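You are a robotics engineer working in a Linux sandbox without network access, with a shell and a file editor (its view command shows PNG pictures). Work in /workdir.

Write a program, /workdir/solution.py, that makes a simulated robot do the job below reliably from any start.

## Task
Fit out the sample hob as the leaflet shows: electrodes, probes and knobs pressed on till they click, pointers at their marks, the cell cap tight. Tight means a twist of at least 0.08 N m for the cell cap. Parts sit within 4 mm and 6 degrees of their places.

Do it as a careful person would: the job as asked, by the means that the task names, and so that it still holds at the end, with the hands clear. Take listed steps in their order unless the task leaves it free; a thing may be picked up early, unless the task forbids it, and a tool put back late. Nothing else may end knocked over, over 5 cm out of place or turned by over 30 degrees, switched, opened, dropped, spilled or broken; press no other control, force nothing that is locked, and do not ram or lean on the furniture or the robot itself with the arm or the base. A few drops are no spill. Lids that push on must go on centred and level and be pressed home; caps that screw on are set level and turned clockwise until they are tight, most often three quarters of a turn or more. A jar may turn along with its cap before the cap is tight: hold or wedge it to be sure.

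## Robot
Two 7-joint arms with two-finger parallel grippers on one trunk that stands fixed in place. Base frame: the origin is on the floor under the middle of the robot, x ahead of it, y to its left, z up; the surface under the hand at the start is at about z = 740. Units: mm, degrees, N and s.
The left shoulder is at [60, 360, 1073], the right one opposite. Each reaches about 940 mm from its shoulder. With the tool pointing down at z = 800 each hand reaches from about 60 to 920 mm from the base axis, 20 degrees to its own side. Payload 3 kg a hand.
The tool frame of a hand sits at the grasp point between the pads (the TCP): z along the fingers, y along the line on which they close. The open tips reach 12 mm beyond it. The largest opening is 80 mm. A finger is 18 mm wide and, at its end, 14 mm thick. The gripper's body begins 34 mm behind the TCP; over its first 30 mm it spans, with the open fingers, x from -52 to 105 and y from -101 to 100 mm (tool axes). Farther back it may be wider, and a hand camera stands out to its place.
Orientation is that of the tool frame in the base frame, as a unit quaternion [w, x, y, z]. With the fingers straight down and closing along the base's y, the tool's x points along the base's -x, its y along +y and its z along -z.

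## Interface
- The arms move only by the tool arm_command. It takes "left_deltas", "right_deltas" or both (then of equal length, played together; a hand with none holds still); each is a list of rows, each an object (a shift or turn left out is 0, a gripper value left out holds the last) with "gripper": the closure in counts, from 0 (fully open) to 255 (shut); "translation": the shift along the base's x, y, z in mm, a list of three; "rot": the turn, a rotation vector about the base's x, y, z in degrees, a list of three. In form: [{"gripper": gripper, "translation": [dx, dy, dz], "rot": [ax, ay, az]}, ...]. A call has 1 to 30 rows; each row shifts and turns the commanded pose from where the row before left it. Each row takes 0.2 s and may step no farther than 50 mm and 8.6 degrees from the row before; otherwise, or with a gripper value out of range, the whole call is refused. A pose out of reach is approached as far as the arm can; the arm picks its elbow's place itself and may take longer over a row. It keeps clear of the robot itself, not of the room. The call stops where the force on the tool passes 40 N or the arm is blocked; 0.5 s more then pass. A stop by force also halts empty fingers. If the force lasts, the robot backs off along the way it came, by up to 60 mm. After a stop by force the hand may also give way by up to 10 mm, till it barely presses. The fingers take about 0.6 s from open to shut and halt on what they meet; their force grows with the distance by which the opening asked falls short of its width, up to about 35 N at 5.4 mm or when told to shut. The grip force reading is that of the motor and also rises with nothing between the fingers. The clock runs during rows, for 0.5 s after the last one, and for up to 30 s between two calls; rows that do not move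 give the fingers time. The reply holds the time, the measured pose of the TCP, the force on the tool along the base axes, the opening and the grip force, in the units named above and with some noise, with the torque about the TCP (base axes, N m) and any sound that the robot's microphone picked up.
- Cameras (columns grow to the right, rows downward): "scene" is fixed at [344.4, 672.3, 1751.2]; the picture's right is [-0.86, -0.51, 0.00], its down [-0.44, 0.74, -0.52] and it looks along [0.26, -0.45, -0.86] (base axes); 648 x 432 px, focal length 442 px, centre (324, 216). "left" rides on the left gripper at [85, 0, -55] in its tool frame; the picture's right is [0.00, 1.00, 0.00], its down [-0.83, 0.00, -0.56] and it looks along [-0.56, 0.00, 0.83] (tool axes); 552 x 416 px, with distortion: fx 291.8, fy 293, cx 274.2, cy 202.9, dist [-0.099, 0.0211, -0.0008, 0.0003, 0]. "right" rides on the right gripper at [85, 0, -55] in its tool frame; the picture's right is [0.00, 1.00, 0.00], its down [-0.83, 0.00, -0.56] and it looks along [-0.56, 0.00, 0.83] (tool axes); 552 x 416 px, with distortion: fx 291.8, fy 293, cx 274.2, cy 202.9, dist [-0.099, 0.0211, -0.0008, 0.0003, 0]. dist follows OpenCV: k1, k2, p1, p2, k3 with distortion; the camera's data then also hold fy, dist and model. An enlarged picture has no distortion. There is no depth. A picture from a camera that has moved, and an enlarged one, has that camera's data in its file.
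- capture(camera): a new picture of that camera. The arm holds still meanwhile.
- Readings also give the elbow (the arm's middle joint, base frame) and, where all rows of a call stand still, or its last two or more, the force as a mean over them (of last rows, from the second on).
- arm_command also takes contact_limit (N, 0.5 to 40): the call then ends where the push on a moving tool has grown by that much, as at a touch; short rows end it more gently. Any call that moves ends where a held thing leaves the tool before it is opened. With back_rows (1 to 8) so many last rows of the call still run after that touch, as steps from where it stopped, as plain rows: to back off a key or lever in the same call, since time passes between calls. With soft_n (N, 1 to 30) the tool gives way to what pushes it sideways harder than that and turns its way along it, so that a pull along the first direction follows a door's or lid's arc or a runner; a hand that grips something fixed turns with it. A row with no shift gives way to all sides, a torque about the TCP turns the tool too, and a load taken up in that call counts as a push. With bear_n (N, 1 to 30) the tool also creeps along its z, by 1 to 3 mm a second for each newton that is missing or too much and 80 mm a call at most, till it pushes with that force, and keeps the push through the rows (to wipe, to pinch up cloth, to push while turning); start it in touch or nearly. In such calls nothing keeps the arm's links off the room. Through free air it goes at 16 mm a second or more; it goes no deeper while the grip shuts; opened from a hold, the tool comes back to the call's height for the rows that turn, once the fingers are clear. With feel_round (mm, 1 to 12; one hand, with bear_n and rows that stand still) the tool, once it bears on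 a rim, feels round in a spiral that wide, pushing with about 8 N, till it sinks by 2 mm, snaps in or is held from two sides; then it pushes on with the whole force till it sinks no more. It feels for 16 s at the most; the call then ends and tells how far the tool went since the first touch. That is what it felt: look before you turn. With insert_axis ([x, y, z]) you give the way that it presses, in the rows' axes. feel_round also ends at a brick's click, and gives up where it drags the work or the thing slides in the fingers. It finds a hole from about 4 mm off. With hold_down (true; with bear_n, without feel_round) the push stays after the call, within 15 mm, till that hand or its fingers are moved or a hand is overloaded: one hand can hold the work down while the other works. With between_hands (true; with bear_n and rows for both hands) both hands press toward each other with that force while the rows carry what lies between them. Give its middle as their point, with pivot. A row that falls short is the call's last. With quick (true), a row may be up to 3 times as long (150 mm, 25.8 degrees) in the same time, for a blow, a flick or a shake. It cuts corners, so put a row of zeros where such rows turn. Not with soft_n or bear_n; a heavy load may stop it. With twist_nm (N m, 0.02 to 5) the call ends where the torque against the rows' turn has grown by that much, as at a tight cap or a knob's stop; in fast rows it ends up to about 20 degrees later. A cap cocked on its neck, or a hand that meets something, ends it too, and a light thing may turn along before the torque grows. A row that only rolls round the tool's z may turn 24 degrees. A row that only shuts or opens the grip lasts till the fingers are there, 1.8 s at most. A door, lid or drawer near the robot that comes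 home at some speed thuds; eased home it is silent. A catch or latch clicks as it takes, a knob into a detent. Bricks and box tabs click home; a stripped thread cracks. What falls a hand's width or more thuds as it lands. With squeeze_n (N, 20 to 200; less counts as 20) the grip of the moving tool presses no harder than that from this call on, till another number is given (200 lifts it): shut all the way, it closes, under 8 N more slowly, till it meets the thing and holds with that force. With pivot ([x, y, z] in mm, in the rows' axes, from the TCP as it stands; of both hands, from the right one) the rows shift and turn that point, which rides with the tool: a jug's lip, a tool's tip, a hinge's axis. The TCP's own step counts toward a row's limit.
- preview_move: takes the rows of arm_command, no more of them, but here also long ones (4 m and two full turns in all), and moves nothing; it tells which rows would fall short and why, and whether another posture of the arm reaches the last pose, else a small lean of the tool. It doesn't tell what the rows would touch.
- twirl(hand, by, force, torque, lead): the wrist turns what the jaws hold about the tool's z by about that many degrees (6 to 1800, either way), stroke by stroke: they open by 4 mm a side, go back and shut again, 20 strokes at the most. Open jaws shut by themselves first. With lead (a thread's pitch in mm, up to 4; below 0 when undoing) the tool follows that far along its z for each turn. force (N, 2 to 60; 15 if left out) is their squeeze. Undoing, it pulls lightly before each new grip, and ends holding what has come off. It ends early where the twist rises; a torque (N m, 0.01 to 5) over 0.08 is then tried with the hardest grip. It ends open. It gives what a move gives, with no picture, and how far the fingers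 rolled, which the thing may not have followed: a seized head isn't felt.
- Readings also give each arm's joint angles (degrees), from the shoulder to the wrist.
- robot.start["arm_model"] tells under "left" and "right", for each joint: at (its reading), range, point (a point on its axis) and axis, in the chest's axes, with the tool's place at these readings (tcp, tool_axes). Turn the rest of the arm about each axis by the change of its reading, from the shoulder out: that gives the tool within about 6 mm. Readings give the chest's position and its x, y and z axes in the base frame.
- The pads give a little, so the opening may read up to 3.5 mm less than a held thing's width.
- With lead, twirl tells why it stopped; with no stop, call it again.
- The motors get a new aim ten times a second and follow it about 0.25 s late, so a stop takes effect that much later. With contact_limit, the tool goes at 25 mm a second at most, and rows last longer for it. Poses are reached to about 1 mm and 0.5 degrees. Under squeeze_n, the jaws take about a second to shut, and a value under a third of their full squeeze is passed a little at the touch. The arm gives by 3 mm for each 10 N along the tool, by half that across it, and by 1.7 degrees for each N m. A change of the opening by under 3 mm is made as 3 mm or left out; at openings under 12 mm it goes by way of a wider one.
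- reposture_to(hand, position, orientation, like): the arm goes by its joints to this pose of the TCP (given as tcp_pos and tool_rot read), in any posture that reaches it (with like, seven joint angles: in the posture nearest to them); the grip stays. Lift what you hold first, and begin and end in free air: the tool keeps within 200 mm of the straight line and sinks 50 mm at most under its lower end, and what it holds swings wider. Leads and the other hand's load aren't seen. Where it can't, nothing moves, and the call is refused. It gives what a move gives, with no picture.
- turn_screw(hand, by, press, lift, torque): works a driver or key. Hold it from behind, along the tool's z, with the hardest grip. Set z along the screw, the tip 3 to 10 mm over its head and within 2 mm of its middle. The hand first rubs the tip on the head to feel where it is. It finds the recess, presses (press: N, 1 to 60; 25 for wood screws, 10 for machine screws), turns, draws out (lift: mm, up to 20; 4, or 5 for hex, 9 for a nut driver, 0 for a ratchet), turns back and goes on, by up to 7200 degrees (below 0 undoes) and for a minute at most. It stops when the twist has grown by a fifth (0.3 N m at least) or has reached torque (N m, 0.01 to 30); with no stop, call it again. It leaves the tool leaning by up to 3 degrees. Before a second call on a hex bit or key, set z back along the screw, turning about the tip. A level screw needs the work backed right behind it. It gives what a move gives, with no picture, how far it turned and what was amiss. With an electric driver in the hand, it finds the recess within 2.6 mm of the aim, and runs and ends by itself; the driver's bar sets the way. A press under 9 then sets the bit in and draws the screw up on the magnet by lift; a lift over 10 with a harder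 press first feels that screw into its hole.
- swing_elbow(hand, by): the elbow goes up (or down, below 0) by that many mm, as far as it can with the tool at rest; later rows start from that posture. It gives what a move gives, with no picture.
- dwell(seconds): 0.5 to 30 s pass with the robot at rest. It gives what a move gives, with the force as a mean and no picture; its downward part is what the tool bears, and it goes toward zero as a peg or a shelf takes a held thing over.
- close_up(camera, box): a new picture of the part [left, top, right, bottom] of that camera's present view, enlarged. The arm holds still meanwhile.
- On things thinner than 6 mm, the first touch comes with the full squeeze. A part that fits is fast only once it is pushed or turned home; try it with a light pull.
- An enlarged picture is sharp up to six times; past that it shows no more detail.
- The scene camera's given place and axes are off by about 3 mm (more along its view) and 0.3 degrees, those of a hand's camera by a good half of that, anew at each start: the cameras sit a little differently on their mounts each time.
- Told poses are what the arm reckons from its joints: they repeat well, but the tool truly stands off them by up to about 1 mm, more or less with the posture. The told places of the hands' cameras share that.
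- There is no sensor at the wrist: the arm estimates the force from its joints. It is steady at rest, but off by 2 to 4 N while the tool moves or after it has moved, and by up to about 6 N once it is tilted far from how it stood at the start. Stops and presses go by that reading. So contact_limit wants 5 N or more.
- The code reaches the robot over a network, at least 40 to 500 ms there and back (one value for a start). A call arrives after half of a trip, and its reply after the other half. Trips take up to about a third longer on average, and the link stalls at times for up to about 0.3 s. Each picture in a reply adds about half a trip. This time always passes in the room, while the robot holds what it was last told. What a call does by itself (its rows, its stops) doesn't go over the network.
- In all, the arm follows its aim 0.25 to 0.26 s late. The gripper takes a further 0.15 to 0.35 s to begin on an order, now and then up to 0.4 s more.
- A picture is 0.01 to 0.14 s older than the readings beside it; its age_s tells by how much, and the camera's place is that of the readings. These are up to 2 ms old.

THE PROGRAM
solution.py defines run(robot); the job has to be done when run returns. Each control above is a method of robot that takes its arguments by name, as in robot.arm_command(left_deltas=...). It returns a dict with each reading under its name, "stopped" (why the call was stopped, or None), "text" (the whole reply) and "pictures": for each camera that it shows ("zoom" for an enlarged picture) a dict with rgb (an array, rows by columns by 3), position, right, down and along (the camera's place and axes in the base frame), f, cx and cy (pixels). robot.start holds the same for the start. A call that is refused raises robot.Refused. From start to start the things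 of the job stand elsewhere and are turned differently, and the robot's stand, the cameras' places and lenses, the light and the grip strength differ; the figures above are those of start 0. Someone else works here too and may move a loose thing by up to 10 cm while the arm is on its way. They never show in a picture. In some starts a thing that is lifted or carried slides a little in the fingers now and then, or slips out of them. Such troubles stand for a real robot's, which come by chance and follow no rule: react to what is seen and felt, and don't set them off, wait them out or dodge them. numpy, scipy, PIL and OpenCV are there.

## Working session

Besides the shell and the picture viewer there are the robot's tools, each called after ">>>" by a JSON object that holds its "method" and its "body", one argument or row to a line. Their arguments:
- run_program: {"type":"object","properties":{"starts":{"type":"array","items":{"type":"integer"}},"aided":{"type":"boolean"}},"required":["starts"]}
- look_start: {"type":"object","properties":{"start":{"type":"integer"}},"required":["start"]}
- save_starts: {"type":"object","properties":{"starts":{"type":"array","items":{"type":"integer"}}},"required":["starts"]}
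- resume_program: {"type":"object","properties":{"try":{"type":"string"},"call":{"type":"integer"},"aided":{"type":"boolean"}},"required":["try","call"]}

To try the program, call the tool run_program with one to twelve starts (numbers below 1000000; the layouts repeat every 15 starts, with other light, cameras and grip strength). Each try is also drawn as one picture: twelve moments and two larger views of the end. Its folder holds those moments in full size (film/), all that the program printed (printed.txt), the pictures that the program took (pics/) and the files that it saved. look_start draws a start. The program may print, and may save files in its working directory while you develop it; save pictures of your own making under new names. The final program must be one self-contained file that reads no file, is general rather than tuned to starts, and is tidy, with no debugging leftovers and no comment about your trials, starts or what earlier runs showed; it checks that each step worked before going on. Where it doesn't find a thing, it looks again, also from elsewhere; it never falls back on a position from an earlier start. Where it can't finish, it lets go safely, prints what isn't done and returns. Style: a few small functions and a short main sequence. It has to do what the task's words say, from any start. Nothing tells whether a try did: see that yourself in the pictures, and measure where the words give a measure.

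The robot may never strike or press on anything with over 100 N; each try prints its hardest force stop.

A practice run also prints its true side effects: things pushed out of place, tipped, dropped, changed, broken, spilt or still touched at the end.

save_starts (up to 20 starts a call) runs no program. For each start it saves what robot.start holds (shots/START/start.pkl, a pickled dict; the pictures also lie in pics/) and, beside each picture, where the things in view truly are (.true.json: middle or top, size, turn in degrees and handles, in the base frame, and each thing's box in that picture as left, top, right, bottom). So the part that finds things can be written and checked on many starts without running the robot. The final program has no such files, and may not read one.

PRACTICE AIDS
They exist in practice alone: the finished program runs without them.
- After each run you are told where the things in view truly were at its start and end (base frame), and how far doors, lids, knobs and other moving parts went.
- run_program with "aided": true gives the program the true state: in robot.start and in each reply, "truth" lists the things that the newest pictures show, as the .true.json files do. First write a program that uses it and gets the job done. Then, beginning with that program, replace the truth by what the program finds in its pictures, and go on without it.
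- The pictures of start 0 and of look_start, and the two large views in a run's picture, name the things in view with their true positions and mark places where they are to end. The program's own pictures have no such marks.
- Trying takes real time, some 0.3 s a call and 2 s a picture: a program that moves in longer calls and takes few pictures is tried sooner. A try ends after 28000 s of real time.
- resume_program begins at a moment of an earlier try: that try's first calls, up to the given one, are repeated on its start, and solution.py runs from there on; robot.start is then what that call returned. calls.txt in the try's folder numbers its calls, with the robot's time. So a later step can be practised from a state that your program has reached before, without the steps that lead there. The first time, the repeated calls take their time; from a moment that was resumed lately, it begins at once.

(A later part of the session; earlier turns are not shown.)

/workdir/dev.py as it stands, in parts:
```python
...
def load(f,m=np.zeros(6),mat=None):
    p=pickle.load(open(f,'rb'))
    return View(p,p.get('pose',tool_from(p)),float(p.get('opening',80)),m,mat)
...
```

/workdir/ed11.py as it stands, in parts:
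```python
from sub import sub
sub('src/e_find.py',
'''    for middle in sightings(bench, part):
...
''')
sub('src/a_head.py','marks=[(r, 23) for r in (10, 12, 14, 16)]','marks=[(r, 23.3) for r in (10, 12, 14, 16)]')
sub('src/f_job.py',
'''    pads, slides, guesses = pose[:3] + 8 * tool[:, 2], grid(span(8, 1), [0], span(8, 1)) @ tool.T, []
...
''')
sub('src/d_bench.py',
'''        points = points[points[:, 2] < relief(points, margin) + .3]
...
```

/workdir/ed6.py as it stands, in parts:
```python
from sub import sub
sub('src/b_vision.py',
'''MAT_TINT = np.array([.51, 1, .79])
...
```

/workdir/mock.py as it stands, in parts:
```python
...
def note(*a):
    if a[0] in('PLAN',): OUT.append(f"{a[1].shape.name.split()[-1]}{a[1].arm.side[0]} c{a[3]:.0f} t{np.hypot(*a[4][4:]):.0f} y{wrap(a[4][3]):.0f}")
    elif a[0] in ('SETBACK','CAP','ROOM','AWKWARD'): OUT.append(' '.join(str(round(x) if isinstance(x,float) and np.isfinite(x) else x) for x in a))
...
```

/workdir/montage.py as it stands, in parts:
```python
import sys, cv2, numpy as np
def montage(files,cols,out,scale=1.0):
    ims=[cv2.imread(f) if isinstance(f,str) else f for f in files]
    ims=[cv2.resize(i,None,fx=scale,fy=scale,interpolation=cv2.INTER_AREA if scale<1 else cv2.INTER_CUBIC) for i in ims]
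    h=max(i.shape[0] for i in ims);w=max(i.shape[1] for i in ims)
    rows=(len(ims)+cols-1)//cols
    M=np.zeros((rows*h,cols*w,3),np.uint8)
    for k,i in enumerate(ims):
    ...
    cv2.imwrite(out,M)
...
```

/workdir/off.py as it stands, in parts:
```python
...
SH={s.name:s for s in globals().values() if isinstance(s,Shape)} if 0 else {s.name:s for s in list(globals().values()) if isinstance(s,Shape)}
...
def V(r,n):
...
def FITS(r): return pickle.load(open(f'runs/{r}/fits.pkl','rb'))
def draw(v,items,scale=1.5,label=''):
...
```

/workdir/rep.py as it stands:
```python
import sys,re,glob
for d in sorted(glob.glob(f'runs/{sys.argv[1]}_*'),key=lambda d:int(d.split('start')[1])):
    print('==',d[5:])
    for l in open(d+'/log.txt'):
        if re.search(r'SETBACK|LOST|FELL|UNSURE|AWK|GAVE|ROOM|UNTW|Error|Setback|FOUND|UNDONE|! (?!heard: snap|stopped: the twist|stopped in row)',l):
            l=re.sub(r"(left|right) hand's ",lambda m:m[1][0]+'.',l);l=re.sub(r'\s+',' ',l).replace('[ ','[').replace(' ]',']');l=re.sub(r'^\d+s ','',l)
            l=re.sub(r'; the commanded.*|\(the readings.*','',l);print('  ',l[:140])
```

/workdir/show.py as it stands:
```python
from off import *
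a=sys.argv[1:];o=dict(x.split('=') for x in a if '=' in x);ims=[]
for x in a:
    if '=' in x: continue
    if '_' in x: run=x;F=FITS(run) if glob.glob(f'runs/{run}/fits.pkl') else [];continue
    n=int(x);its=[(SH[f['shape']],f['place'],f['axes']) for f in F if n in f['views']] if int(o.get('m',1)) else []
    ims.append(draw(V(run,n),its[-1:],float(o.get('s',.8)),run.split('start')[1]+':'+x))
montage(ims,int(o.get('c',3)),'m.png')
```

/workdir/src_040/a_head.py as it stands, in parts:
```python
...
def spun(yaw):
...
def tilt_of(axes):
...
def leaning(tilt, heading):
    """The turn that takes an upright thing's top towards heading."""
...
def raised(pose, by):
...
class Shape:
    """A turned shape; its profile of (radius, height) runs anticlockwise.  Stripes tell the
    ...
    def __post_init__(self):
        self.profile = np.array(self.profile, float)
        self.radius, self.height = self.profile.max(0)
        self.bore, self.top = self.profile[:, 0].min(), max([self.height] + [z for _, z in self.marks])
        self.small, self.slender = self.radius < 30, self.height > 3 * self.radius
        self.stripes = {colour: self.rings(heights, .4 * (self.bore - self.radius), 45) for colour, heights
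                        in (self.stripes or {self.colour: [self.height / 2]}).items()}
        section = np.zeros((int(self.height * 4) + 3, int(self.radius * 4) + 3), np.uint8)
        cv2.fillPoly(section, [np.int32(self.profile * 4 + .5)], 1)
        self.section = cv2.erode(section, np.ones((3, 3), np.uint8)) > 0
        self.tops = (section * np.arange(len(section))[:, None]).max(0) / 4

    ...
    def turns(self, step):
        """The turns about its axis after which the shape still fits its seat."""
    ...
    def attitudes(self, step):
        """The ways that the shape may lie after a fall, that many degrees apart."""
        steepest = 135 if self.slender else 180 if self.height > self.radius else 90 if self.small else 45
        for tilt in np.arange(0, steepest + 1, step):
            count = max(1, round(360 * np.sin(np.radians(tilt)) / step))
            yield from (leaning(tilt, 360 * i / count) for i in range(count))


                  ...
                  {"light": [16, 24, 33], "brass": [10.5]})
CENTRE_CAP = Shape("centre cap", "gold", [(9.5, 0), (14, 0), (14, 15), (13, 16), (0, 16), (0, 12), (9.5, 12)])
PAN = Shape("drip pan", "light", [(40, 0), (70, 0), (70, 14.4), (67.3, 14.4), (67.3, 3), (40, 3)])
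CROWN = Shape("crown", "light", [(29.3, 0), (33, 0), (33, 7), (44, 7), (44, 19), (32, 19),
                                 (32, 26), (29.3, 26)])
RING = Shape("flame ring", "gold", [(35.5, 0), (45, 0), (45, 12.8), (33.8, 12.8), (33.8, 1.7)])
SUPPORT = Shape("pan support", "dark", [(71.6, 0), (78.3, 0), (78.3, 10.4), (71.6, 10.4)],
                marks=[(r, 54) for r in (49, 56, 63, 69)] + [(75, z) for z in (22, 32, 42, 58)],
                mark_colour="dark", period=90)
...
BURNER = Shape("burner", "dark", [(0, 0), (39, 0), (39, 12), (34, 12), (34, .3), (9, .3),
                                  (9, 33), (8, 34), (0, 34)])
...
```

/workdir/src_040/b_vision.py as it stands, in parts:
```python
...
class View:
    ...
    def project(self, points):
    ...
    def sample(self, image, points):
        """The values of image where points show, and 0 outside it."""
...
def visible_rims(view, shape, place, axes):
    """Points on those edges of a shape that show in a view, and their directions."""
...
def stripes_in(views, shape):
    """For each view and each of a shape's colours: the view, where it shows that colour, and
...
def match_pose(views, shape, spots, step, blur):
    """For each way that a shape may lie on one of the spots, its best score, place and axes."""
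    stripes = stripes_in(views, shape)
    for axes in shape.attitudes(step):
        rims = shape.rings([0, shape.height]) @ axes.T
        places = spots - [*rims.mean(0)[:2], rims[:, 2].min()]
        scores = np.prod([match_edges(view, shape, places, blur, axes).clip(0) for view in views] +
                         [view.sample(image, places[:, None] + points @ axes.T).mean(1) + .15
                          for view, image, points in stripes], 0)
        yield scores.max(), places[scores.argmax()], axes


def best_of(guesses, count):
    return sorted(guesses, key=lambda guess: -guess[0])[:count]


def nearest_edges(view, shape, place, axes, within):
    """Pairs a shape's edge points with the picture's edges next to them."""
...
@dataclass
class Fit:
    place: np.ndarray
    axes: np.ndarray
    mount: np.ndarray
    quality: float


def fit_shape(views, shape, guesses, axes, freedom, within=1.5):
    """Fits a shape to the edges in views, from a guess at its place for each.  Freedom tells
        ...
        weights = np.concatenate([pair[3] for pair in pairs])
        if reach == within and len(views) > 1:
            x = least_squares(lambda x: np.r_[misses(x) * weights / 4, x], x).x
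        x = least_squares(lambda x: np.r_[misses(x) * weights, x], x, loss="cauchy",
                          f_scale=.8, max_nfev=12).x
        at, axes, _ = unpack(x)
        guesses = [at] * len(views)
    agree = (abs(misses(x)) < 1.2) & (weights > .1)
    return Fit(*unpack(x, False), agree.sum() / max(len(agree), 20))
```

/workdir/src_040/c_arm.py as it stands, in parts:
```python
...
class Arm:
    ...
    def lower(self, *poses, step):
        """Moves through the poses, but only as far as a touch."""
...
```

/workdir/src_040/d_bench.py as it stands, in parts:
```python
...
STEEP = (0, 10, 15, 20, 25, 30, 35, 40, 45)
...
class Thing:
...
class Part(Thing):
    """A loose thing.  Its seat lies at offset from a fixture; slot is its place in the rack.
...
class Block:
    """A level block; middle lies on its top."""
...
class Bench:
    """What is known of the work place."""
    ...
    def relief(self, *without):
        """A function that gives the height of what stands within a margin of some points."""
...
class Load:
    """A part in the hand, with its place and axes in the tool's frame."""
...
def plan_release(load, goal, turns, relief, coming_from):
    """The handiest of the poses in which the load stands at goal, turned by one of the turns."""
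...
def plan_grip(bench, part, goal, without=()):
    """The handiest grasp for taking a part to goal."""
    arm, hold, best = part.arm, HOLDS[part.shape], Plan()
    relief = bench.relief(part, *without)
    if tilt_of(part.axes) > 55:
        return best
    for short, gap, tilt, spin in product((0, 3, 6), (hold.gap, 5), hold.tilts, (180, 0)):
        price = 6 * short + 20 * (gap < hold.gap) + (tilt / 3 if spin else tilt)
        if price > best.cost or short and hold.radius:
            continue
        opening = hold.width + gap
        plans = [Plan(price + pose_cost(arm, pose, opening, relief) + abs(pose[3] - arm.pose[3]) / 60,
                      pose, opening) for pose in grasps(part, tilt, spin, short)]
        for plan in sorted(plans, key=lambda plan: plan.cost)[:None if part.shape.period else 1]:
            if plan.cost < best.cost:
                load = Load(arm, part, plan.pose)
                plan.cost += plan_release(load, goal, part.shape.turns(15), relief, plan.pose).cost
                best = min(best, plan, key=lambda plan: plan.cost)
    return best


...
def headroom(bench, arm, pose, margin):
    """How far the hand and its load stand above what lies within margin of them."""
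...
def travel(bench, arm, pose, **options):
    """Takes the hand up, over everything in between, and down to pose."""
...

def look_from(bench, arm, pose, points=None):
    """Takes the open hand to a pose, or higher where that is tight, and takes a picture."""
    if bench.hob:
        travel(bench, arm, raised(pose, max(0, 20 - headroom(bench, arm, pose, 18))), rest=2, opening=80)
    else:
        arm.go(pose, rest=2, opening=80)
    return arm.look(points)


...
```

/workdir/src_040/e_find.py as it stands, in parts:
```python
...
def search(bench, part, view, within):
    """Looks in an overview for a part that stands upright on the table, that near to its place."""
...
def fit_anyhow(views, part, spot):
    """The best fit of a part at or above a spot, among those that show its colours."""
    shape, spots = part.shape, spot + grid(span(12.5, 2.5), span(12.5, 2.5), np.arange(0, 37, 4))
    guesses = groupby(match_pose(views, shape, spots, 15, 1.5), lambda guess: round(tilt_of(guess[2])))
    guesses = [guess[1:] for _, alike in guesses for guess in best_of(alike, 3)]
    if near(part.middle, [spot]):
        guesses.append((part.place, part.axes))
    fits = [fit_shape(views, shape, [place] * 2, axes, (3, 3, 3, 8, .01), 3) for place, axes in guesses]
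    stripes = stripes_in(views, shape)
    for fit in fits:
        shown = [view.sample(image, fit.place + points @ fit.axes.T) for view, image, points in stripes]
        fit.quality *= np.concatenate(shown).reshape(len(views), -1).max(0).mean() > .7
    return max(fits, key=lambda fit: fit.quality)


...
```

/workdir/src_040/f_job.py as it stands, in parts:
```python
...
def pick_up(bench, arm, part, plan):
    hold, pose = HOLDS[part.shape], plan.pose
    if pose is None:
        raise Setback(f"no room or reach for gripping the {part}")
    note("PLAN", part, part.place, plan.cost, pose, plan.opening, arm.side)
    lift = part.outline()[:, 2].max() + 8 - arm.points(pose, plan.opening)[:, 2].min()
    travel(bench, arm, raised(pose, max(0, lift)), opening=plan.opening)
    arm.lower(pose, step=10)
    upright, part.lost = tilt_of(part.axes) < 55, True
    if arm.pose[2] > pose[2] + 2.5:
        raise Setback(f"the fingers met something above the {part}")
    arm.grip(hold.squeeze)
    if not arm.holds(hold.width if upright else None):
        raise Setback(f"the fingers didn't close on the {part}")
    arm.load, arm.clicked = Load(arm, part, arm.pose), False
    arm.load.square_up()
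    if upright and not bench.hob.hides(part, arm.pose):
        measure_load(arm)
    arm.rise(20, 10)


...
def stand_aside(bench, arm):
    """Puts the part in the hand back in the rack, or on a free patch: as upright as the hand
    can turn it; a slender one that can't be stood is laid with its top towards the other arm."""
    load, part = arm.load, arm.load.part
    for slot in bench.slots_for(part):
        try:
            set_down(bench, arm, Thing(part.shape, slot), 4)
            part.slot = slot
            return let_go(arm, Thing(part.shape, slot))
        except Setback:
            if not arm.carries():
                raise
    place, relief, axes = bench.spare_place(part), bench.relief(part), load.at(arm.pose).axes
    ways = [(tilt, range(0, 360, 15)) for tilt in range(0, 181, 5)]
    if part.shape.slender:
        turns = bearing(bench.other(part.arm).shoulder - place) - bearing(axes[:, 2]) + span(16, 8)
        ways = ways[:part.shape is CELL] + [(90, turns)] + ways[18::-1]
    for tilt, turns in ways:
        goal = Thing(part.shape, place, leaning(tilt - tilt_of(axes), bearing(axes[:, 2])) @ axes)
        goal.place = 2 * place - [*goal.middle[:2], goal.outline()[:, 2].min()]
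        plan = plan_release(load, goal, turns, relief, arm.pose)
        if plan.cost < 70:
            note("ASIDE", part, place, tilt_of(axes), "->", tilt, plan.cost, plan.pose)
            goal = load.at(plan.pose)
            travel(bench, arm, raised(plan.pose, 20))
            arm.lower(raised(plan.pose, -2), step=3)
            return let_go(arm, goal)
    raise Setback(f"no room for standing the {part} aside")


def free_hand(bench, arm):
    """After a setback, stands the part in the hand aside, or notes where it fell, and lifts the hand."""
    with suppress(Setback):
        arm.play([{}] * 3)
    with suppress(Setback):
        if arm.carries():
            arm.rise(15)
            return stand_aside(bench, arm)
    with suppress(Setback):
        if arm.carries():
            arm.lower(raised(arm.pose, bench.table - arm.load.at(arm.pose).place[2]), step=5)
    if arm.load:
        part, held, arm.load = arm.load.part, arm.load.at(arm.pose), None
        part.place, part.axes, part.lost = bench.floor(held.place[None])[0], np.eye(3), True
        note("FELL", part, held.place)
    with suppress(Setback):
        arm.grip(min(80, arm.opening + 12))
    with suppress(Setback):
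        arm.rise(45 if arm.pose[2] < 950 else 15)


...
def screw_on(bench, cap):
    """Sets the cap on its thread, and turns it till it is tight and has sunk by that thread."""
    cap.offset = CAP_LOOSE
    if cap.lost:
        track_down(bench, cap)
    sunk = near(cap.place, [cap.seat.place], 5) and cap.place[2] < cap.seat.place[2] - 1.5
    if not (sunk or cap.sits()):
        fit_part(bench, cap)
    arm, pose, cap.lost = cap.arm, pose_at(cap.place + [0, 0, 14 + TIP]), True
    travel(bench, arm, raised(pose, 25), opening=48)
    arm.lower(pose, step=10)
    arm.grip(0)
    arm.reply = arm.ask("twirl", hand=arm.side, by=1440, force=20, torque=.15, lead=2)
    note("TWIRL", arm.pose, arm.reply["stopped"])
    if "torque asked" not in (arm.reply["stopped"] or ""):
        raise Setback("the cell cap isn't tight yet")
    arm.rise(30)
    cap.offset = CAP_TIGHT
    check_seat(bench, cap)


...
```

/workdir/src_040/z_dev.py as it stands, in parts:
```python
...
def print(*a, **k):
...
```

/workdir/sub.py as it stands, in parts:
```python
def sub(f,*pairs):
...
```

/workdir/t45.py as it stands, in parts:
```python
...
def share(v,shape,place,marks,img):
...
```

```bash
cd /workdir; cp -r src src_040; sq() { sed -E "s/(left|right) hand's //g; s/  +/ /g; s/\[ /[/g; s/ \]/]/g; s/^[0-9]+s //" | cut -c1-150; }; python rep.py 040 | grep -v -E "rolled: 8[89]|strokes: 7" | grep -v -E "^$" | cut -c1-130 | awk '/^==/{p=($0 !~ /142|147/)} p' | tr '\n' ';' | sed 's/  */ /g; s/==/\n==/g'; echo; echo ---142; grep -E "left hand's flame ring|!" runs/040_start142/log.txt | sq; echo ---147; grep -E "right hand's centre cap|!" runs/040_start147/log.txt | sq
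```

```text
== 040_start136;
== 040_start137; c215 p51 SETBACK r.flame ring stopped in row 1 (right hand): the held thing left the tool; c219 p51 FELL r.flame ring [708.9 -410.8 762.3] ; c235 p56 SETBACK r.flame ring stopped in row 4 (right hand): the held thing left the tool; c239 p56 FELL r.flame ring [709.7 -407.2 858.8] ;
== 040_start138; c274 p65 SETBACK l.cell stopped in row 5 (left hand): the held thing left the tool; c275 p65 FELL l.cell [672.1 99.3 827.3] ;
== 040_start139; c114 p24 SETBACK r.drip pan stopped in row 4 (right hand): the held thing left the tool; c118 p24 FELL r.drip pan [663. -233.3 861.1] ; c195 p45 SETBACK l.crown stopped in row 5 (left hand): the held thing left the tool; c196 p45 FELL l.crown [856.4 569.3 860.1] ;
== 040_start140;
== 040_start141;
== 040_start143; c143 p31 SETBACK l.drip pan stopped in row 1 (left hand): the held thing left the tool; c144 p31 FELL l.drip pan [641.4 448. 766.6] ; c272 p65 SETBACK r.pan support the r.pan support doesn't go in ;
== 040_start144; c194 p45 SETBACK r.crown the fingers didn't close on the r.crown ; c331 p79 ! heard: thud ; c331 p79 SETBACK l.knob seal stopped in row 5 (left hand): the held thing left the tool; c332 p79 FELL l.knob seal [608.1 464.9 845.1] ; c373 p91 ! heard: thud ; c373 p91 SETBACK r.knob seal stopped in row 8 (right hand): the held thing left the tool; c377 p91 FELL r.knob seal [653.4 -113.9 837.6] ; c388 p94 SETBACK r.knob seal the fingers didn't close on the r.knob seal ; c439 p108 UNTWIST [93. -36.4 -102.7 111.2 -39.6 65.2 -38.9] ;
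== 040_start145;
== 040_start146;
---142
c64 p18 ! heard: snap
c76 p19 ! heard: snap
c89 p20 ! heard: snap
c101 p21 ! heard: snap
c212 p49 LOC flame ring [-2. -0.8 0.] 0.96
c212 p49 PLAN flame ring [707.3 596.3 740.] 11.75 [741.5 576.5 757.8 -120. 0. 0.] 23 left
c216 p50 HELD flame ring [-0.2 -0.1 -0.3] [-0.1 -0.1 -0.] 0.86 open 10.6 31.9
c218 p50 ! stopped in row 5 (left hand): the held thing left the tool; the commanded pose is now the measured one
c218 p50 SETBACK flame ring stopped in row 5 (left hand): the held thing left the tool; the commanded pose is now the measured one
c219 p50 FELL flame ring [724.6 528.8 860.9]
c230 p53 EXAM flame ring [724.6 528.8 745.8] [712.6 514.2 747.4] 1.99 0.0
c236 p56 EXAM flame ring [793. 531.8 745.8] [789.8 529.4 748.] 10.35 0.87
c236 p56 PLAN flame ring [789.8 529.4 748.] 11.78 [750.7 522.2 765.3 -75. 2.9 -9.9] 23 left
c240 p57 HELD flame ring [0.1 -0.2 0.2] [-0.1 0.1 0.] 0.9 open 11.5 32.3
c242 p57 ! stopped in row 4 (left hand): the held thing left the tool; the commanded pose is now the measured one
c242 p57 SETBACK flame ring stopped in row 4 (left hand): the held thing left the tool; the commanded pose is now the measured one
c243 p57 FELL flame ring [791.2 506.4 860.8]
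c254 p60 EXAM flame ring [791.2 506.4 745.8] [777.5 496.8 775.4] 0.95 0.0
c260 p63 EXAM flame ring [755.2 488.4 775.7] [758. 485.3 772.7] 46.48 0.8
c260 p63 SETBACK flame ring no room or reach for gripping the flame ring
c272 p66 EXAM flame ring [754.5 488.4 777.1] [758.1 484.9 772.2] 46.5 0.9
c272 p66 SETBACK flame ring no room or reach for gripping the flame ring
c284 p69 EXAM flame ring [754.7 488. 776.6] [757.9 485. 772.6] 46.54 0.87
c284 p69 SETBACK flame ring no room or reach for gripping the flame ring
c296 p72 EXAM flame ring [754.5 488.1 777.] [758. 484.9 771.8] 46.51 0.81
c296 p72 SETBACK flame ring no room or reach for gripping the flame ring
---147
c76 p22 ! heard: snap
c88 p23 ! heard: snap
c101 p24 ! heard: snap
c113 p25 ! heard: snap
c132 p30 LOC centre cap [-0. -3.1 0.] 0.85
c132 p30 PLAN centre cap [603.9 -76.9 740.] 11.5 [602.8 -77.5 757.4 210. 13. 7.5] 40 right
c136 p31 HELD centre cap [-0. 0.1 -0.] [0.1 -0.2 0.] 0.93 open 26.9 44.1
c138 p31 ! stopped in row 5 (right hand): the held thing left the tool; the commanded pose is now the measured one
c138 p31 SETBACK centre cap stopped in row 5 (right hand): the held thing left the tool; the commanded pose is now the measured one
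c142 p31 FELL centre cap [668.9 -59.9 861.7]
c150 p34 EXAM centre cap [668.9 -59.9 805.3] [662.8 -52.4 788.9] 9.59 0.0
c156 p37 EXAM centre cap [631. -113.9 752.] [631.6 -120.5 752.7] 87.94 0.6
c156 p37 PLAN centre cap [631.6 -120.5 752.7] 151.86 [629.7 -111.3 758.4 210. 13. 7.5] 37.55 right
c157 p37 ! stopped in row 15 (right hand): the force on the tool passed its limit at 40 N (the readings are from after the stop); the commanded pose i
c157 p37 SETBACK centre cap stopped in row 15 (right hand): the force on the tool passed its limit at 40 N (the readings are from after the stop); the
c169 p40 EXAM centre cap [630.6 -112.6 753.] [631.1 -120.3 752.8] 87.48 0.67
c169 p40 PLAN centre cap [631.1 -120.3 752.8] 150.91 [629.3 -111.1 758.6 210. 13. 7.5] 37.66 right
c173 p40 ASIDE centre cap [680. -220. 739.3] 87.59 -> 65 0.55 [678.8 -220.4 761.1 177.3 24.4 19.8]
c181 p42 EXAM centre cap [680. -220. 755.4] [692.3 -222.4 752.8] 85.85 0.49
c187 p45 EXAM centre cap [691. -214.7 747.3] [691.7 -207.2 753.1] 93.97 0.6
c187 p45 PLAN centre cap [691.7 -207.2 753.1] 32.86 [692.1 -217.8 758.2 90. 0. 20.] 37.84 right
c191 p45 ASIDE centre cap [690. -220. 739.3] 93.97 -> 30 9.36 [693.2 -221.8 758. -30.1 -38. 22.1]
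c192 p45 ! stopped in row 4 (right hand): the held thing left the tool; the commanded pose is now the measured one
c192 p45 SETBACK centre cap stopped in row 4 (right hand): the held thing left the tool; the commanded pose is now the measured one
c196 p45 FELL centre cap [693.7 -207.6 789.8]
c204 p48 EXAM centre cap [693.7 -207.6 747.3] [709.3 -189.5 740.1] 1.06 0.61
c206 p49 LOC centre cap [0.5 0.4 0.] 0.67
c206 p49 PLAN centre cap [709.8 -189.1 739.3] 17.75 [710.4 -190.1 756.7 -60. -7.5 13.] 40 right
c210 p50 HELD centre cap [-0.6 0. -1.5] [-0.6 -0. -0.2] 0.73 open 26.6 44.0
c214 p51 HELD centre cap [0.7 0.6 -0.5] [-3.7 4.4 -0.9] 0.55 open 26.6 43.9
c216 p51 DOWN centre cap 13.91 entry 12.0 [0.7 -0.6 13.9 -0. 0.4 -0.1] [0. -2.4 -0.9]
c218 p52 HELD centre cap [0.1 0.1 0.2] [0.1 0.8 0.] 0.47 open 26.6 44.1
c220 p52 DOWN centre cap 13.55 entry 12.0 [0.7 -0. 13.6 -0.1 0.6 -0.1] [0.9 -0.7 -1.3]
c222 p53 HELD centre cap [-0.1 -0.2 -0.2] [3.9 -1. 0.7] 0.52 open 26.6 44.2
c224 p53 DOWN centre cap 14.11 entry 12.0 [0.7 0.7 14.1 0.5 0.2 -0.1] [-1.8 -0.6 -1.7]
c226 p54 HELD centre cap [0.3 -0. 0.2] [1.5 1.5 0.3] 0.48 open 26.6 44.0
c228 p54 DOWN centre cap 13.83 entry 12.0 [0.5 1.1 13.8 -0.1 -0.2 -0.2] [0.2 -2.5 -1.3]
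c230 p55 HELD centre cap [-0. -0.2 -0.] [2.7 -0.8 0.4] 0.53 open 26.6 43.9
c232 p55 DOWN centre cap 13.85 entry 12.0 [0.9 0.6 13.8 -0.1 0.4 -0.2] [-1.1 -1.4 -1.1]
c234 p56 HELD centre cap [0.3 -0.1 -0.4] [2.4 0. 0.4] 0.52 open 26.6 44.0
c236 p56 DOWN centre cap 14.15 entry 12.0 [0.2 0.4 14.1 -0.1 0. -0.2] [-0.9 -2.8 -1.4]
c236 p56 SETBACK centre cap the centre cap doesn't go in
c241 p56 ASIDE centre cap [690. -220. 739.3] 0.23 -> 0 1.25 [690.6 -219.9 753.9 130.3 4.7 -9.4]
c247 p57 LOC centre cap [-0.2 0.4 -0.] 0.55
c247 p57 PLAN centre cap [689.8 -219.6 739.3] 10.21 [689.2 -218.6 756.7 120. 7.5 -13.] 40 right
c251 p58 HELD centre cap [-0.6 0.3 -1.5] [-2.6 -4.6 -0.8] 0.48 open 27.2 43.6
c254 p59 HELD centre cap [0.8 0.2 -0.1] [-0.2 4.7 -0.1] 0.69 open 27.2 43.8
c256 p59 DOWN centre cap 12.88 entry 12.0 [0.4 0.1 12.9 -0.1 0.1 -0.1] [-1.4 -2.5 -0.4]
c258 p60 HELD centre cap [0.2 0.3 -0.1] [-0.2 0.1 -0.1] 0.7 open 27.2 44.2
c260 p60 DOWN centre cap 13.25 entry 12.0 [0. -0.3 13.3 -0. 0.3 0.2] [-0.3 -0.8 -1.2]
c262 p61 HELD centre cap [0. 0.2 -0.2] [-0.2 -0. -0.1] 0.73 open 27.2 43.7
c264 p61 DOWN centre cap 13.21 entry 12.0 [0.1 0.2 13.2 -0. 0. -0.2] [0.2 -1.4 -1.]
c266 p62 HELD centre cap [0.1 0. 0.2] [-0.1 -0. -0.] 0.65 open 27.2 43.8
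c268 p62 DOWN centre cap 13.0 entry 12.0 [-0.1 0.5 13. 0.1 0. 0.] [-0.8 -0.2 -0.6]
c270 p63 HELD centre cap [-0.1 0.2 -0.1] [-0.2 -0.1 -0.] 0.73 open 27.2 44.1
c272 p63 DOWN centre cap 13.1 entry 12.0 [0.8 0. 13.1 -0.5 0. -0.1] [-0.1 -2.8 -2.3]
c274 p64 HELD centre cap [-0. -0.1 -0.] [-0. -0. -0.] 0.71 open 27.2 44.0
c276 p64 DOWN centre cap 13.32 entry 12.0 [1.2 0. 13.3 -0.1 0. 0.1] [-1.7 -0.4 -1.4]
c276 p64 SETBACK centre cap the centre cap doesn't go in
c281 p64 ASIDE centre cap [690. -220. 739.3] 0.14 -> 0 0.75 [689.4 -219.4 754.3 125.3 8.9 -12.5]
c287 p65 LOC centre cap [-1.6 -1.1 -0.] 0.55
c287 p65 PLAN centre cap [688.4 -221.1 739.3] 10.21 [687.8 -220. 756.7 120. 7.5 -13.] 40 right
c291 p66 HELD centre cap [-0.3 0.2 -0.8] [-2.5 -4.4 -0.7] 0.47 open 27.2 44.5
c294 p67 HELD centre cap [0.6 0.3 -0.3] [-2.9 0.8 -1.] 0.48 open 27.2 44.2
c296 p67 DOWN centre cap 13.51 entry 12.0 [0.5 0.1 13.5 0.3 0.2 0.2] [-0.3 -1.4 -2.1]
c298 p68 HELD centre cap [1. 0.4 -0.2] [-3.1 8. -0.8] 0.57 open 27.2 43.9
c300 p68 DOWN centre cap 13.56 entry 12.0 [1.3 -0.7 13.6 -0.1 0. -0.3] [0.1 0.1 -1.]
c302 p69 HELD centre cap [0.2 0.4 0.2] [-3.3 0.4 -0.6] 0.53 open 26.9 43.5
c304 p69 DOWN centre cap 13.56 entry 12.0 [0.6 -0. 13.6 -0.1 0.1 0.1] [-0.5 -1.6 0.]
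c306 p70 HELD centre cap [0. 0.4 0.] [-3.3 0.1 -0.6] 0.55 open 26.9 44.0
c308 p70 DOWN centre cap 13.62 entry 12.0 [0.7 -0.2 13.6 0.5 -0. 0.3] [-1.4 -1.3 -1.8]
c310 p71 HELD centre cap [-0. 0.3 -0.] [-3.5 0.2 -0.6] 0.48 open 26.9 43.9
c312 p71 DOWN centre cap 13.41 entry 12.0 [1. 0.2 13.4 -0.1 0.1 -0.1] [0.5 -0.7 -0.5]
c314 p72 HELD centre cap [-0.2 0. -0.3] [-0. -4.5 -0.] 0.73 open 26.9 44.0
c316 p72 DOWN centre cap 13.22 entry 12.0 [0.5 -0.2 13.2 -0. -0. -0.1] [-2. -1.9 -2.2]
c316 p72 SETBACK centre cap the centre cap doesn't go in
c321 p72 ASIDE centre cap [690. -220. 739.3] 0.11 -> 0 1.0 [689.5 -219.2 754.9 125.4 8.2 -11.5]
```

```bash
cd /workdir && python show.py 040_start142 61 62 63 040_start147 35 36 37 47 48 49 c=3 s=.7; awk '$1>=154 && $1<=162' runs/040_start147/moves.txt | sed -E 's/ +/ /g' | cut -c1-150
```

```text
155 307 arm_com right 15 [ 614.8 -158.3 870.7] [ 0.6 -0.4 -1.4] 80.1 0.0 [ 32 21 -10 129 15 16 -105] 
157 333 arm_com right 15 [ 630.9 -110.3 805.9] [-1.1 -2.4 0.2] 37.8 0.1 [ 13 34 9 120 -12 12 -178] STOP
158 334 arm_com left 3 [619.9 560.8 995.1] [-0.4 0.6 -0.1] 31.9 0.0 [ 10 14 -31 114 9 54 -30] 
159 336 arm_com left 1 [619.9 560.7 995.1] [-0.3 0.7 -0.1] 43.7 0.1 [ 10 14 -31 114 9 54 -30] 
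160 337 arm_com left 1 [ 619.5 560.9 1010.4] [ 0.2 0.1 -1.5] 43.7 0.0 [ 10 13 -31 113 8 56 -30] 
161 338 arm_com right 3 [ 631. -110.4 806.6] [-0.9 -1.8 0.3] 37.8 0.0 [ 13 34 9 120 -12 12 -178] 
162 339 arm_com right 1 [ 631. -110.4 806.6] [-1. -1.8 0.2] 49.8 0.1 [ 13 34 9 120 -12 12 -178] 
```

View /workdir/m.png

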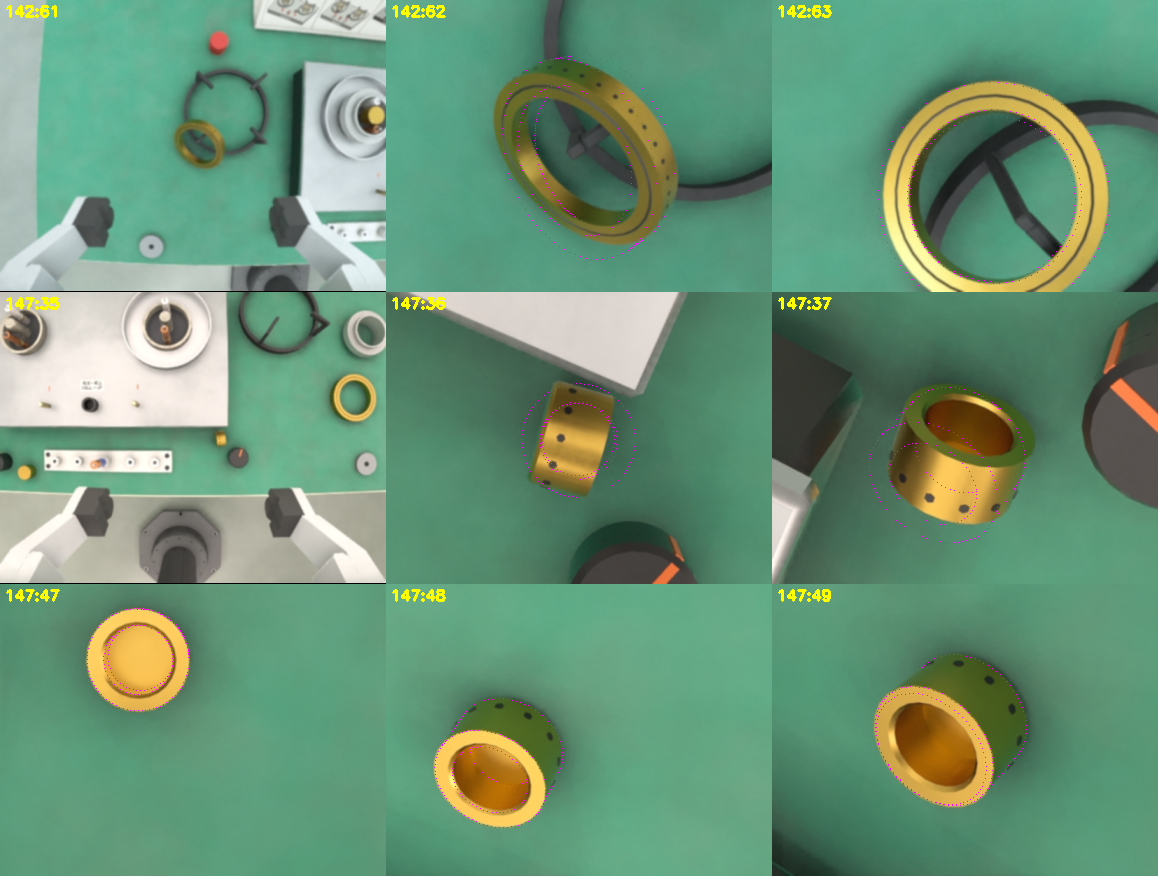

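```bash
cd /workdir && cat > t55.py <<'E'
from off import *
import re
from multiprocessing import Pool
jobs=[]
for d in sorted(glob.glob('runs/0[234]*_start*')):
    if int(d[5:8])<27 or not glob.glob(d+'/log.txt'): continue
    for l in open(d+'/log.txt'):
        m=re.search(r"p(\d+) EXAM \w+ hand's (centre cap|cell cap|knob) \[(.*?)\] \[(.*?)\] ([\d.]+) ([\d.]+)",l)
        if m and float(m[6])>.45 and not 5<float(m[5])<170: jobs.append((d[5:],int(m[1]),m[2],np.array(m[4].split(),float),float(m[5])))
def one(j):
    r,n,name,pl,t=j;sh=SH[name];vs=[V(r,n-1),V(r,n)];out=[]
    if t>90: pl=pl-[0,0,sh.height]
    for place,ax in((pl,np.eye(3)),(pl+[0,0,sh.height],leaning(180,0))):
        f=fit_shape(vs,sh,[place]*2,ax,(3,3,3,8,.01),3)
        N=sum(len(visible_rims(v,sh,f.place,f.axes)[0]) for v in vs);out.append((f.quality,f.quality*N))
    (a,b),(c,e)=out
    return name,f"{r[9:]}:{a*100:.0f}/{c*100:.0f},{e/b:.2f}"
with Pool(2) as p: R=p.map(one,jobs,1)
for k in('centre cap','cell cap','knob'): print(k,' '.join(x for n,x in R if n==k))
E
python t55.py; python - <<'E'
from off import *
ims=[]
for n in(47,48,49):
    v=V('040_start147',n);f=fit_shape([V('040_start147',47),V('040_start147',48)],CENTRE_CAP,[np.array([709.3,-189.5,756])]*2,leaning(180,0),(3,3,3,8,.01),3)
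    u=v.project(f.place[None]-[0,0,6])[0].astype(int)*2;im=draw(v,[(CENTRE_CAP,f.place,f.axes)],2)
    im=cv2.copyMakeBorder(im,200,200,200,200,0);ims.append(im[u[1]:u[1]+400,u[0]:u[0]+400])
montage(ims,3,'m.png')
E
```

```text
centre cap 2:62/37,0.61 5:60/36,0.63 6:67/39,0.61 6:61/42,0.71 7:72/53,0.75 7:76/35,0.47 7:71/39,0.57 7:71/36,0.52 6:67/38,0.59 6:75/54,0.73 7:73/57,0.81 74:74/38,0.53 74:74/42,0.58 74:74/41,0.58 74:76/43,0.59 77:55/35,0.65 85:70/28,0.42 105:58/36,0.65 110:56/47,0.85 147:62/60,1.02
cell cap 2:66/45,0.74 6:69/47,0.73 7:65/45,0.75 3:66/50,0.82 6:66/46,0.74 7:70/52,0.79 8:70/47,0.72 8:67/47,0.75 8:69/47,0.73 124:47/31,0.72
knob 3:84/71,0.68 6:86/77,0.71 6:62/57,0.72 7:57/52,0.74 3:81/69,0.68 3:87/54,0.49 4:63/54,0.68 4:64/58,0.72 5:79/69,0.70 6:79/63,0.64 8:85/72,0.68 8:72/61,0.69 65:81/70,0.68 65:69/62,0.72 65:82/67,0.65 65:80/63,0.63 66:86/70,0.66 80:72/68,0.75 103:87/50,0.46 118:83/53,0.51 126:85/69,0.65 126:80/66,0.66 132:75/68,0.73
```

View /workdir/m.png

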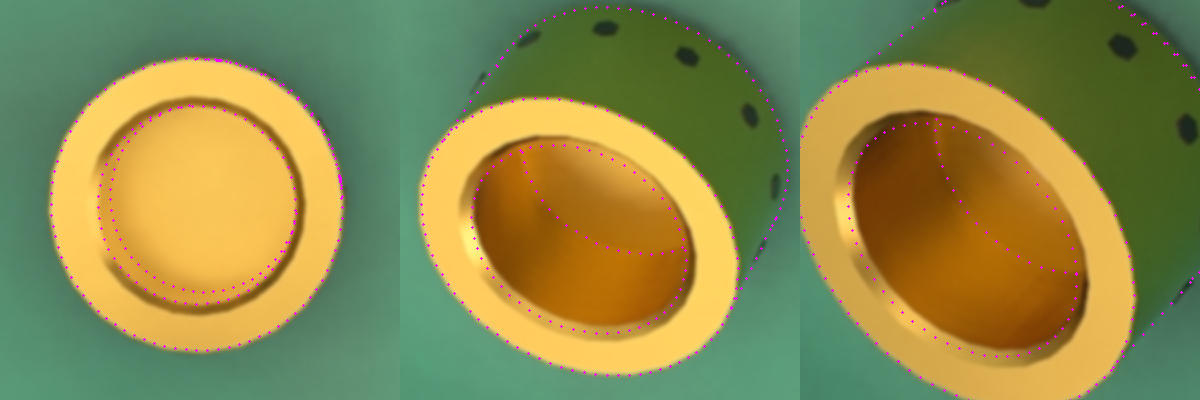

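```bash
cd /workdir && cat > t56.py <<'E'
from off import *
base=[(14,0),(14,15),(13,16),(0,16),(0,12)]
for a,b,c in((9.5,9.5,.01),(10.4,9.3,1.1),(10.4,9.4,1),(10.2,9.2,1),(10.3,9.3,1),(10.5,9.3,1.2),(10.4,9.2,1.5)):
    sh=Shape("c","gold",[(a,0)]+base+[(b,12),(b,c)]);o=[]
    for r,n,pl in(('040_start147',48,[709.3,-189.5,740]),('040_start147',37,None),('040_start147',45,None)):
        vs=[V(r,n-1),V(r,n)]
        if pl: G=[(np.array(pl),np.eye(3)),(np.array(pl)+[0,0,16],leaning(180,0))]
        else:
            f=max([f for f in FITS(r) if n in f['views']],key=lambda f:f['q']);ax=Rotation.from_matrix(f['axes']).as_matrix()
            G=[(f['place'],ax),(f['place']+16*ax[:,2],ax@leaning(180,0))]
        for p,ax in G:
            f=fit_shape(vs,sh,[p]*2,ax,(3,3,3,8,.01),3);N=sum(len(visible_rims(v,sh,f.place,f.axes)[0]) for v in vs);o.append(f"{f.quality:.2f}({f.quality*N:.0f})")
        o.append('|')
    print(a,b,c,*o)
E
python t56.py
```

```text
9.5 9.5 0.01 0.61(263) 0.50(283) | 0.46(224) 0.52(214) | 0.57(234) 0.54(257) |
10.4 9.3 1.1 0.61(263) 0.70(395) | 0.68(322) 0.52(202) | 0.61(233) 0.70(330) |
10.4 9.4 1 0.61(263) 0.69(400) | 0.71(337) 0.52(202) | 0.61(237) 0.75(356) |
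10.2 9.2 1 0.61(263) 0.63(357) | 0.63(297) 0.54(209) | 0.61(235) 0.70(327) |
10.3 9.3 1 0.61(263) 0.70(392) | 0.66(312) 0.54(208) | 0.61(236) 0.74(344) |
10.5 9.3 1.2 0.61(263) 0.64(363) | 0.65(309) 0.53(205) | 0.61(234) 0.69(325) |
10.4 9.2 1.5 0.61(263) 0.65(372) | 0.65(308) 0.52(202) | 0.61(233) 0.68(318) |
```

```bash
cd /workdir && cat > t57.py <<'E'
from off import *
import re
ims=[]
for d in sorted(glob.glob('runs/0*_start*')):
    if not glob.glob(d+'/log.txt') or not glob.glob(d+'/fits.pkl'): continue
    for l in open(d+'/log.txt'):
        m=re.search(r"p(\d+) EXAM .*?(centre cap|cell cap|knob) (?:\(\w+ hand\) )?\[(.*?)\] \[(.*?)\] ([\d.]+) ([\d.]+)",l)
        if m and float(m[6])>.45 and 60<float(m[5])<170:
            r,n,sh=d[5:],int(m[1]),SH[m[2]];pl=np.array(m[4].split(),float)
            f=min([f for f in FITS(r) if n in f['views']],key=lambda f:np.linalg.norm(f['place']-pl)+abs(tilt_of(f['axes'])-float(m[5])))
            ax=Rotation.from_matrix(f['axes']).as_matrix();vs=[V(r,n-1),V(r,n)];o=[]
            for p,a in((f['place'],ax),(f['place']+sh.height*ax[:,2],ax@leaning(180,0))):
                g=fit_shape(vs,sh,[p]*2,a,(3,3,3,8,.01),3);N=sum(len(visible_rims(v,sh,g.place,g.axes)[0]) for v in vs);o.append(f"{g.quality:.2f}({g.quality*N:.0f})")
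            print(r,n,m[2],m[5],*o)
            if sh is not CENTRE_CAP:
                v=min(vs,key=lambda v:(v.eye-f['place'])@ax[:,2]/np.linalg.norm(v.eye-f['place']))
                u=(v.project(f['place'][None]+6*ax[:,2])[0]*1.4).astype(int);im=cv2.copyMakeBorder(draw(v,[(sh,f['place'],ax)],1.4),200,200,200,200,0)
                ims.append(im[u[1]+50:u[1]+350,u[0]+50:u[0]+350].copy())
montage(ims[:12],4,'m.png')
E
python t57.py
```

```text
027_start3 171 knob 96.44 0.45(160) 0.32(101)
027_start3 173 knob 95.89 0.50(184) 0.30(88)
027_start3 175 knob 96.14 0.53(187) 0.33(98)
027_start6 153 knob 85.13 0.83(300) 0.42(157)
040_start147 37 centre cap 87.94 0.59(254) 0.53(203)
040_start147 40 centre cap 87.48 0.67(283) 0.61(234)
040_start147 42 centre cap 85.85 0.48(204) 0.47(180)
040_start147 45 centre cap 93.97 0.60(229) 0.64(272)
```

View /workdir/m.png

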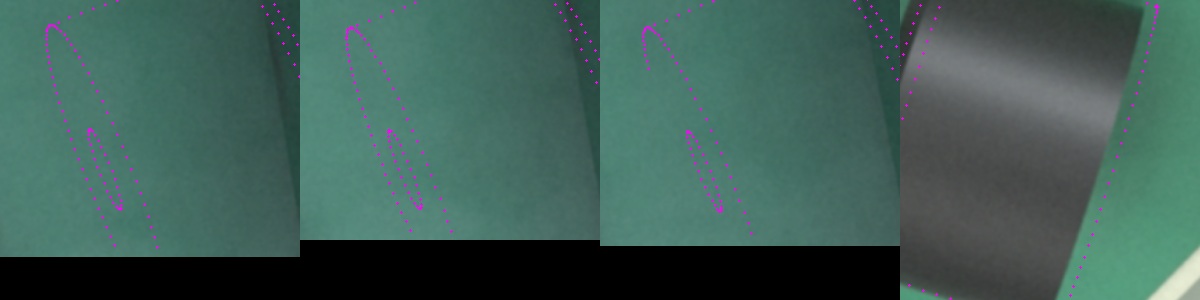

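```bash
cd /workdir && cat > ed12.py <<'E'
from sub import sub
sub('src/a_head.py',
'''CENTRE_CAP = Shape("centre cap", "gold", [(9.5, 0), (14, 0), (14, 15), (13, 16), (0, 16), (0, 12), (9.5, 12)])''',
'''CENTRE_CAP = Shape("centre cap", "gold", [(10.4, 0), (14, 0), (14, 15), (13, 16), (0, 16), (0, 12),
                                          (9.4, 12), (9.4, 1)])''',
'''        steepest = 135 if self.slender else 180 if self.height > self.radius else 90 if self.small else 45
''','''        steepest = 135 if self.slender else 180 if self.tall else 90 if self.radius < 50 else 45
''',
'''        self.small, self.slender = self.radius < 30, self.height > 3 * self.radius
''','''        self.small = self.radius < 30
        self.tall, self.slender = self.height > self.radius, self.height > 3 * self.radius
''')
sub('src/b_vision.py',
'''    quality: float

''','''    quality: float
    support: int

''',
'''agree.sum() / max(len(agree), 20))''','''agree.sum() / max(len(agree), 20), agree.sum())''',
'''class Fit:
''','''class Fit:
    """Support is the number of edge points that agree with the pictures, quality their share."""
''')
sub('src/e_find.py',
'''    fits = [fit_shape(views, shape, [place] * 2, axes, (3, 3, 3, 8, .01), 3) for place, axes in guesses]
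    stripes = stripes_in(views, shape)
    for fit in fits:
        shown = [view.sample(image, fit.place + points @ fit.axes.T) for view, image, points in stripes]
        fit.quality *= np.concatenate(shown).reshape(len(views), -1).max(0).mean() > .7
    return max(fits, key=lambda fit: fit.quality)
''','''    stripes = stripes_in(views, shape)

    def refined(place, axes):
        fit = fit_shape(views, shape, [place] * 2, axes, (3, 3, 3, 8, .01), 3)
        shown = [view.sample(image, fit.place + points @ fit.axes.T) for view, image, points in stripes]
        fit.quality *= np.concatenate(shown).reshape(len(views), -1).max(0).mean() > .7
        return fit

    best = max((refined(*guess) for guess in guesses), key=lambda fit: fit.quality)
    if shape.tall:
        flipped = refined(best.place + shape.height * best.axes[:, 2], best.axes @ leaning(180, 0))
        note("FLIP", tilt_of(best.axes), best.quality, best.support, flipped.quality, flipped.support)
        best = max(best, flipped, key=lambda fit: fit.quality * fit.support)
    return best
''')
sub('src/d_bench.py',
'''    relief = bench.relief(part, *without)
    if tilt_of(part.axes) > 55:
        return best
    for short, gap, tilt, spin in product((0, 3, 6), (hold.gap, 5), hold.tilts, (180, 0)):
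''','''    relief, tilts = bench.relief(part, *without), STEEP if tilt_of(part.axes) > 12 else hold.tilts
    if part.shape.small and tilt_of(part.axes) > 55:
        return best
    for short, gap, tilt, spin in product((0, 3, 6), (hold.gap, 5), tilts, (180, 0)):
''',
'''def look_from(bench, arm, pose, points=None):''',
'''def descend(bench, arm, pose, height, step=10, **options):
    """Takes the hand that high over pose, or higher where that is tight, then down as far as a touch."""
    travel(bench, arm, raised(pose, max(height, 8 - headroom(bench, arm, pose, 6))), **options)
    arm.lower(pose, step=step)


def look_from(bench, arm, pose, points=None):''')
sub('src/f_job.py',
'''    travel(bench, arm, raised(pose, max(0, lift)), opening=plan.opening)
    arm.lower(pose, step=10)
''','''    descend(bench, arm, pose, lift, opening=plan.opening)
''',
'''            travel(bench, arm, raised(plan.pose, 20))
            arm.lower(raised(plan.pose, -2), step=3)
''','''            descend(bench, arm, raised(plan.pose, -2), 22, step=3)
''',
'''    travel(bench, arm, raised(pose, 25), opening=48)
    arm.lower(pose, step=10)
''','''    descend(bench, arm, pose, 25, opening=48)
''',
'''                free_hand(bench, arm)
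''','''                free_hand(bench, arm)
            for part in parts:
                part.lost |= setbacks > 0
''')
E
python ed12.py; sq() { sed -E "s/(left|right) hand's //g; s/  +/ /g; s/\[ /[/g; s/ \]/]/g; s/^[0-9]+s //" | cut -c1-130; }; grep -E "right hand's pan support" runs/040_start143/log.txt | sq; for s in 037_start120 038_start128; do grep -B3 -E "support doesn't go in" runs/$s/log.txt | sq; done
cat > t58.py <<'E'
from off import *
exec(open('mock.py').read().split('class Mock')[0].split("np.set_print")[0].split('\n')[0])
class R: start=pickle.load(open('shots/7/start.pkl','rb'))
b=Bench([Arm(R,'left'),Arm(R,'right')],Block(np.array([775,100,798.]),0,(125,215)),Block(np.array([588,100,744.]),0,(20,125)));L=b.arms[0]
bu=Thing(BURNER,np.array([810,222,798.]));cr=Thing(CROWN,bu.place+[0,0,5])
f=max([f for f in FITS('040_start142') if 63 in f['views']],key=lambda f:f['q'])
ring=Part(RING,f['place'],Rotation.from_matrix(f['axes']).as_matrix(),arm=L,fixture=cr,offset=[0,0,19])
b.things=[bu,cr,ring,Thing(SUPPORT,np.array([816,439,740.]),spun(46)),Thing(CENTRE_CAP,bu.place+[0,0,22]),Thing(PAN,bu.place)]
t=time.time();p=plan_grip(b,ring,ring.seat);print(p,time.time()-t)
print(plan_release(Load(L,ring,p.pose),ring.seat,RING.turns(15),b.relief(ring),p.pose))
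E
python t58.py
```

```text
c265 p63 LOC pan support [3.2 0.7 -0.] 0.85
c265 p63 PLAN pan support [919.2 -239.3 740.] 18.34 [878.1 -201.4 799.3 137.3 22.1 -20.3] 26 right
c269 p64 HELD pan support [-0.5 -0.2 -0.4] [-0.1 0.3 -0.] 0.93 open 5.6 22.0
c272 p65 HELD pan support [-21.6 0.3 2.9] [0. -17.3 0.] 0.71 open 5.6 22.1
c272 p65 SETBACK pan support the pan support doesn't go in
c277 p65 ASIDE pan support [780. -280. 740.3] 17.33 -> 0 0.5 [723.6 -265. 798.8 165.2 45.4 -12.1]
c283 p66 LOC pan support [0.7 -0.1 0.] 0.91
c283 p66 PLAN pan support [780.7 -280.1 740.3] 0.51 [766.6 -332.3 796.8 74.8 0. 0.] 26 right
c287 p67 HELD pan support [-0.1 0.3 -0.7] [0.1 -0.1 0.] 0.77 open 5.6 22.3
c290 p68 HELD pan support [1.9 -0.4 1.8] [0.1 1.8 -0.] 0.73 open 5.6 21.6
c292 p68 DOWN pan support 0.72 entry 45.0 [0.9 0.4 0.7 0.1 0.4 0.3] [0.1 2.1 -2.2]
c296 p69 SEAT pan support [1. 0.4 0.] 0.61 [0.8 0.3 0.2] 0.39 0.65 0
c275 p67 PLAN pan support [856.1 -122.9 776.9] 10.97 [835.3 -114. 855.3 122.7 7.7 5.] 26 right
c279 p68 HELD pan support [-0.3 -1.7 -0.3] [-3.6 0.9 -2.1] 0.53 open 5.6 30.9
c282 p69 HELD pan support [-4.1 2. -2.2] [2.7 -4.2 1.7] 0.89 open 5.4 30.7
c282 p69 SETBACK pan support the pan support doesn't go in
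c248 p60 PLAN pan support [917.9 -238.7 740.] 16.05 [876.6 -200.9 799.3 137.5 22.1 -20.3] 26 right
c252 p61 HELD pan support [0.2 0.2 -0.3] [-0.3 0.2 -0.2] 0.94 open 5.6 24.7
c255 p62 HELD pan support [-11. 0.1 2.3] [0.5 -9.3 0.4] 0.63 open 5.6 25.1
c255 p62 SETBACK pan support the pan support doesn't go in
Plan(cost=np.float64(21.93903509714042), pose=array([760.8, 529.6, 773.1, -15.7,  14.5, -26.8]), opening=23) 0.3277108669281006
Plan(cost=np.float64(12.012139144577118), pose=array([783.1, 250.9, 842.1,  45. , -14.1, -14.1]), opening=17)
```

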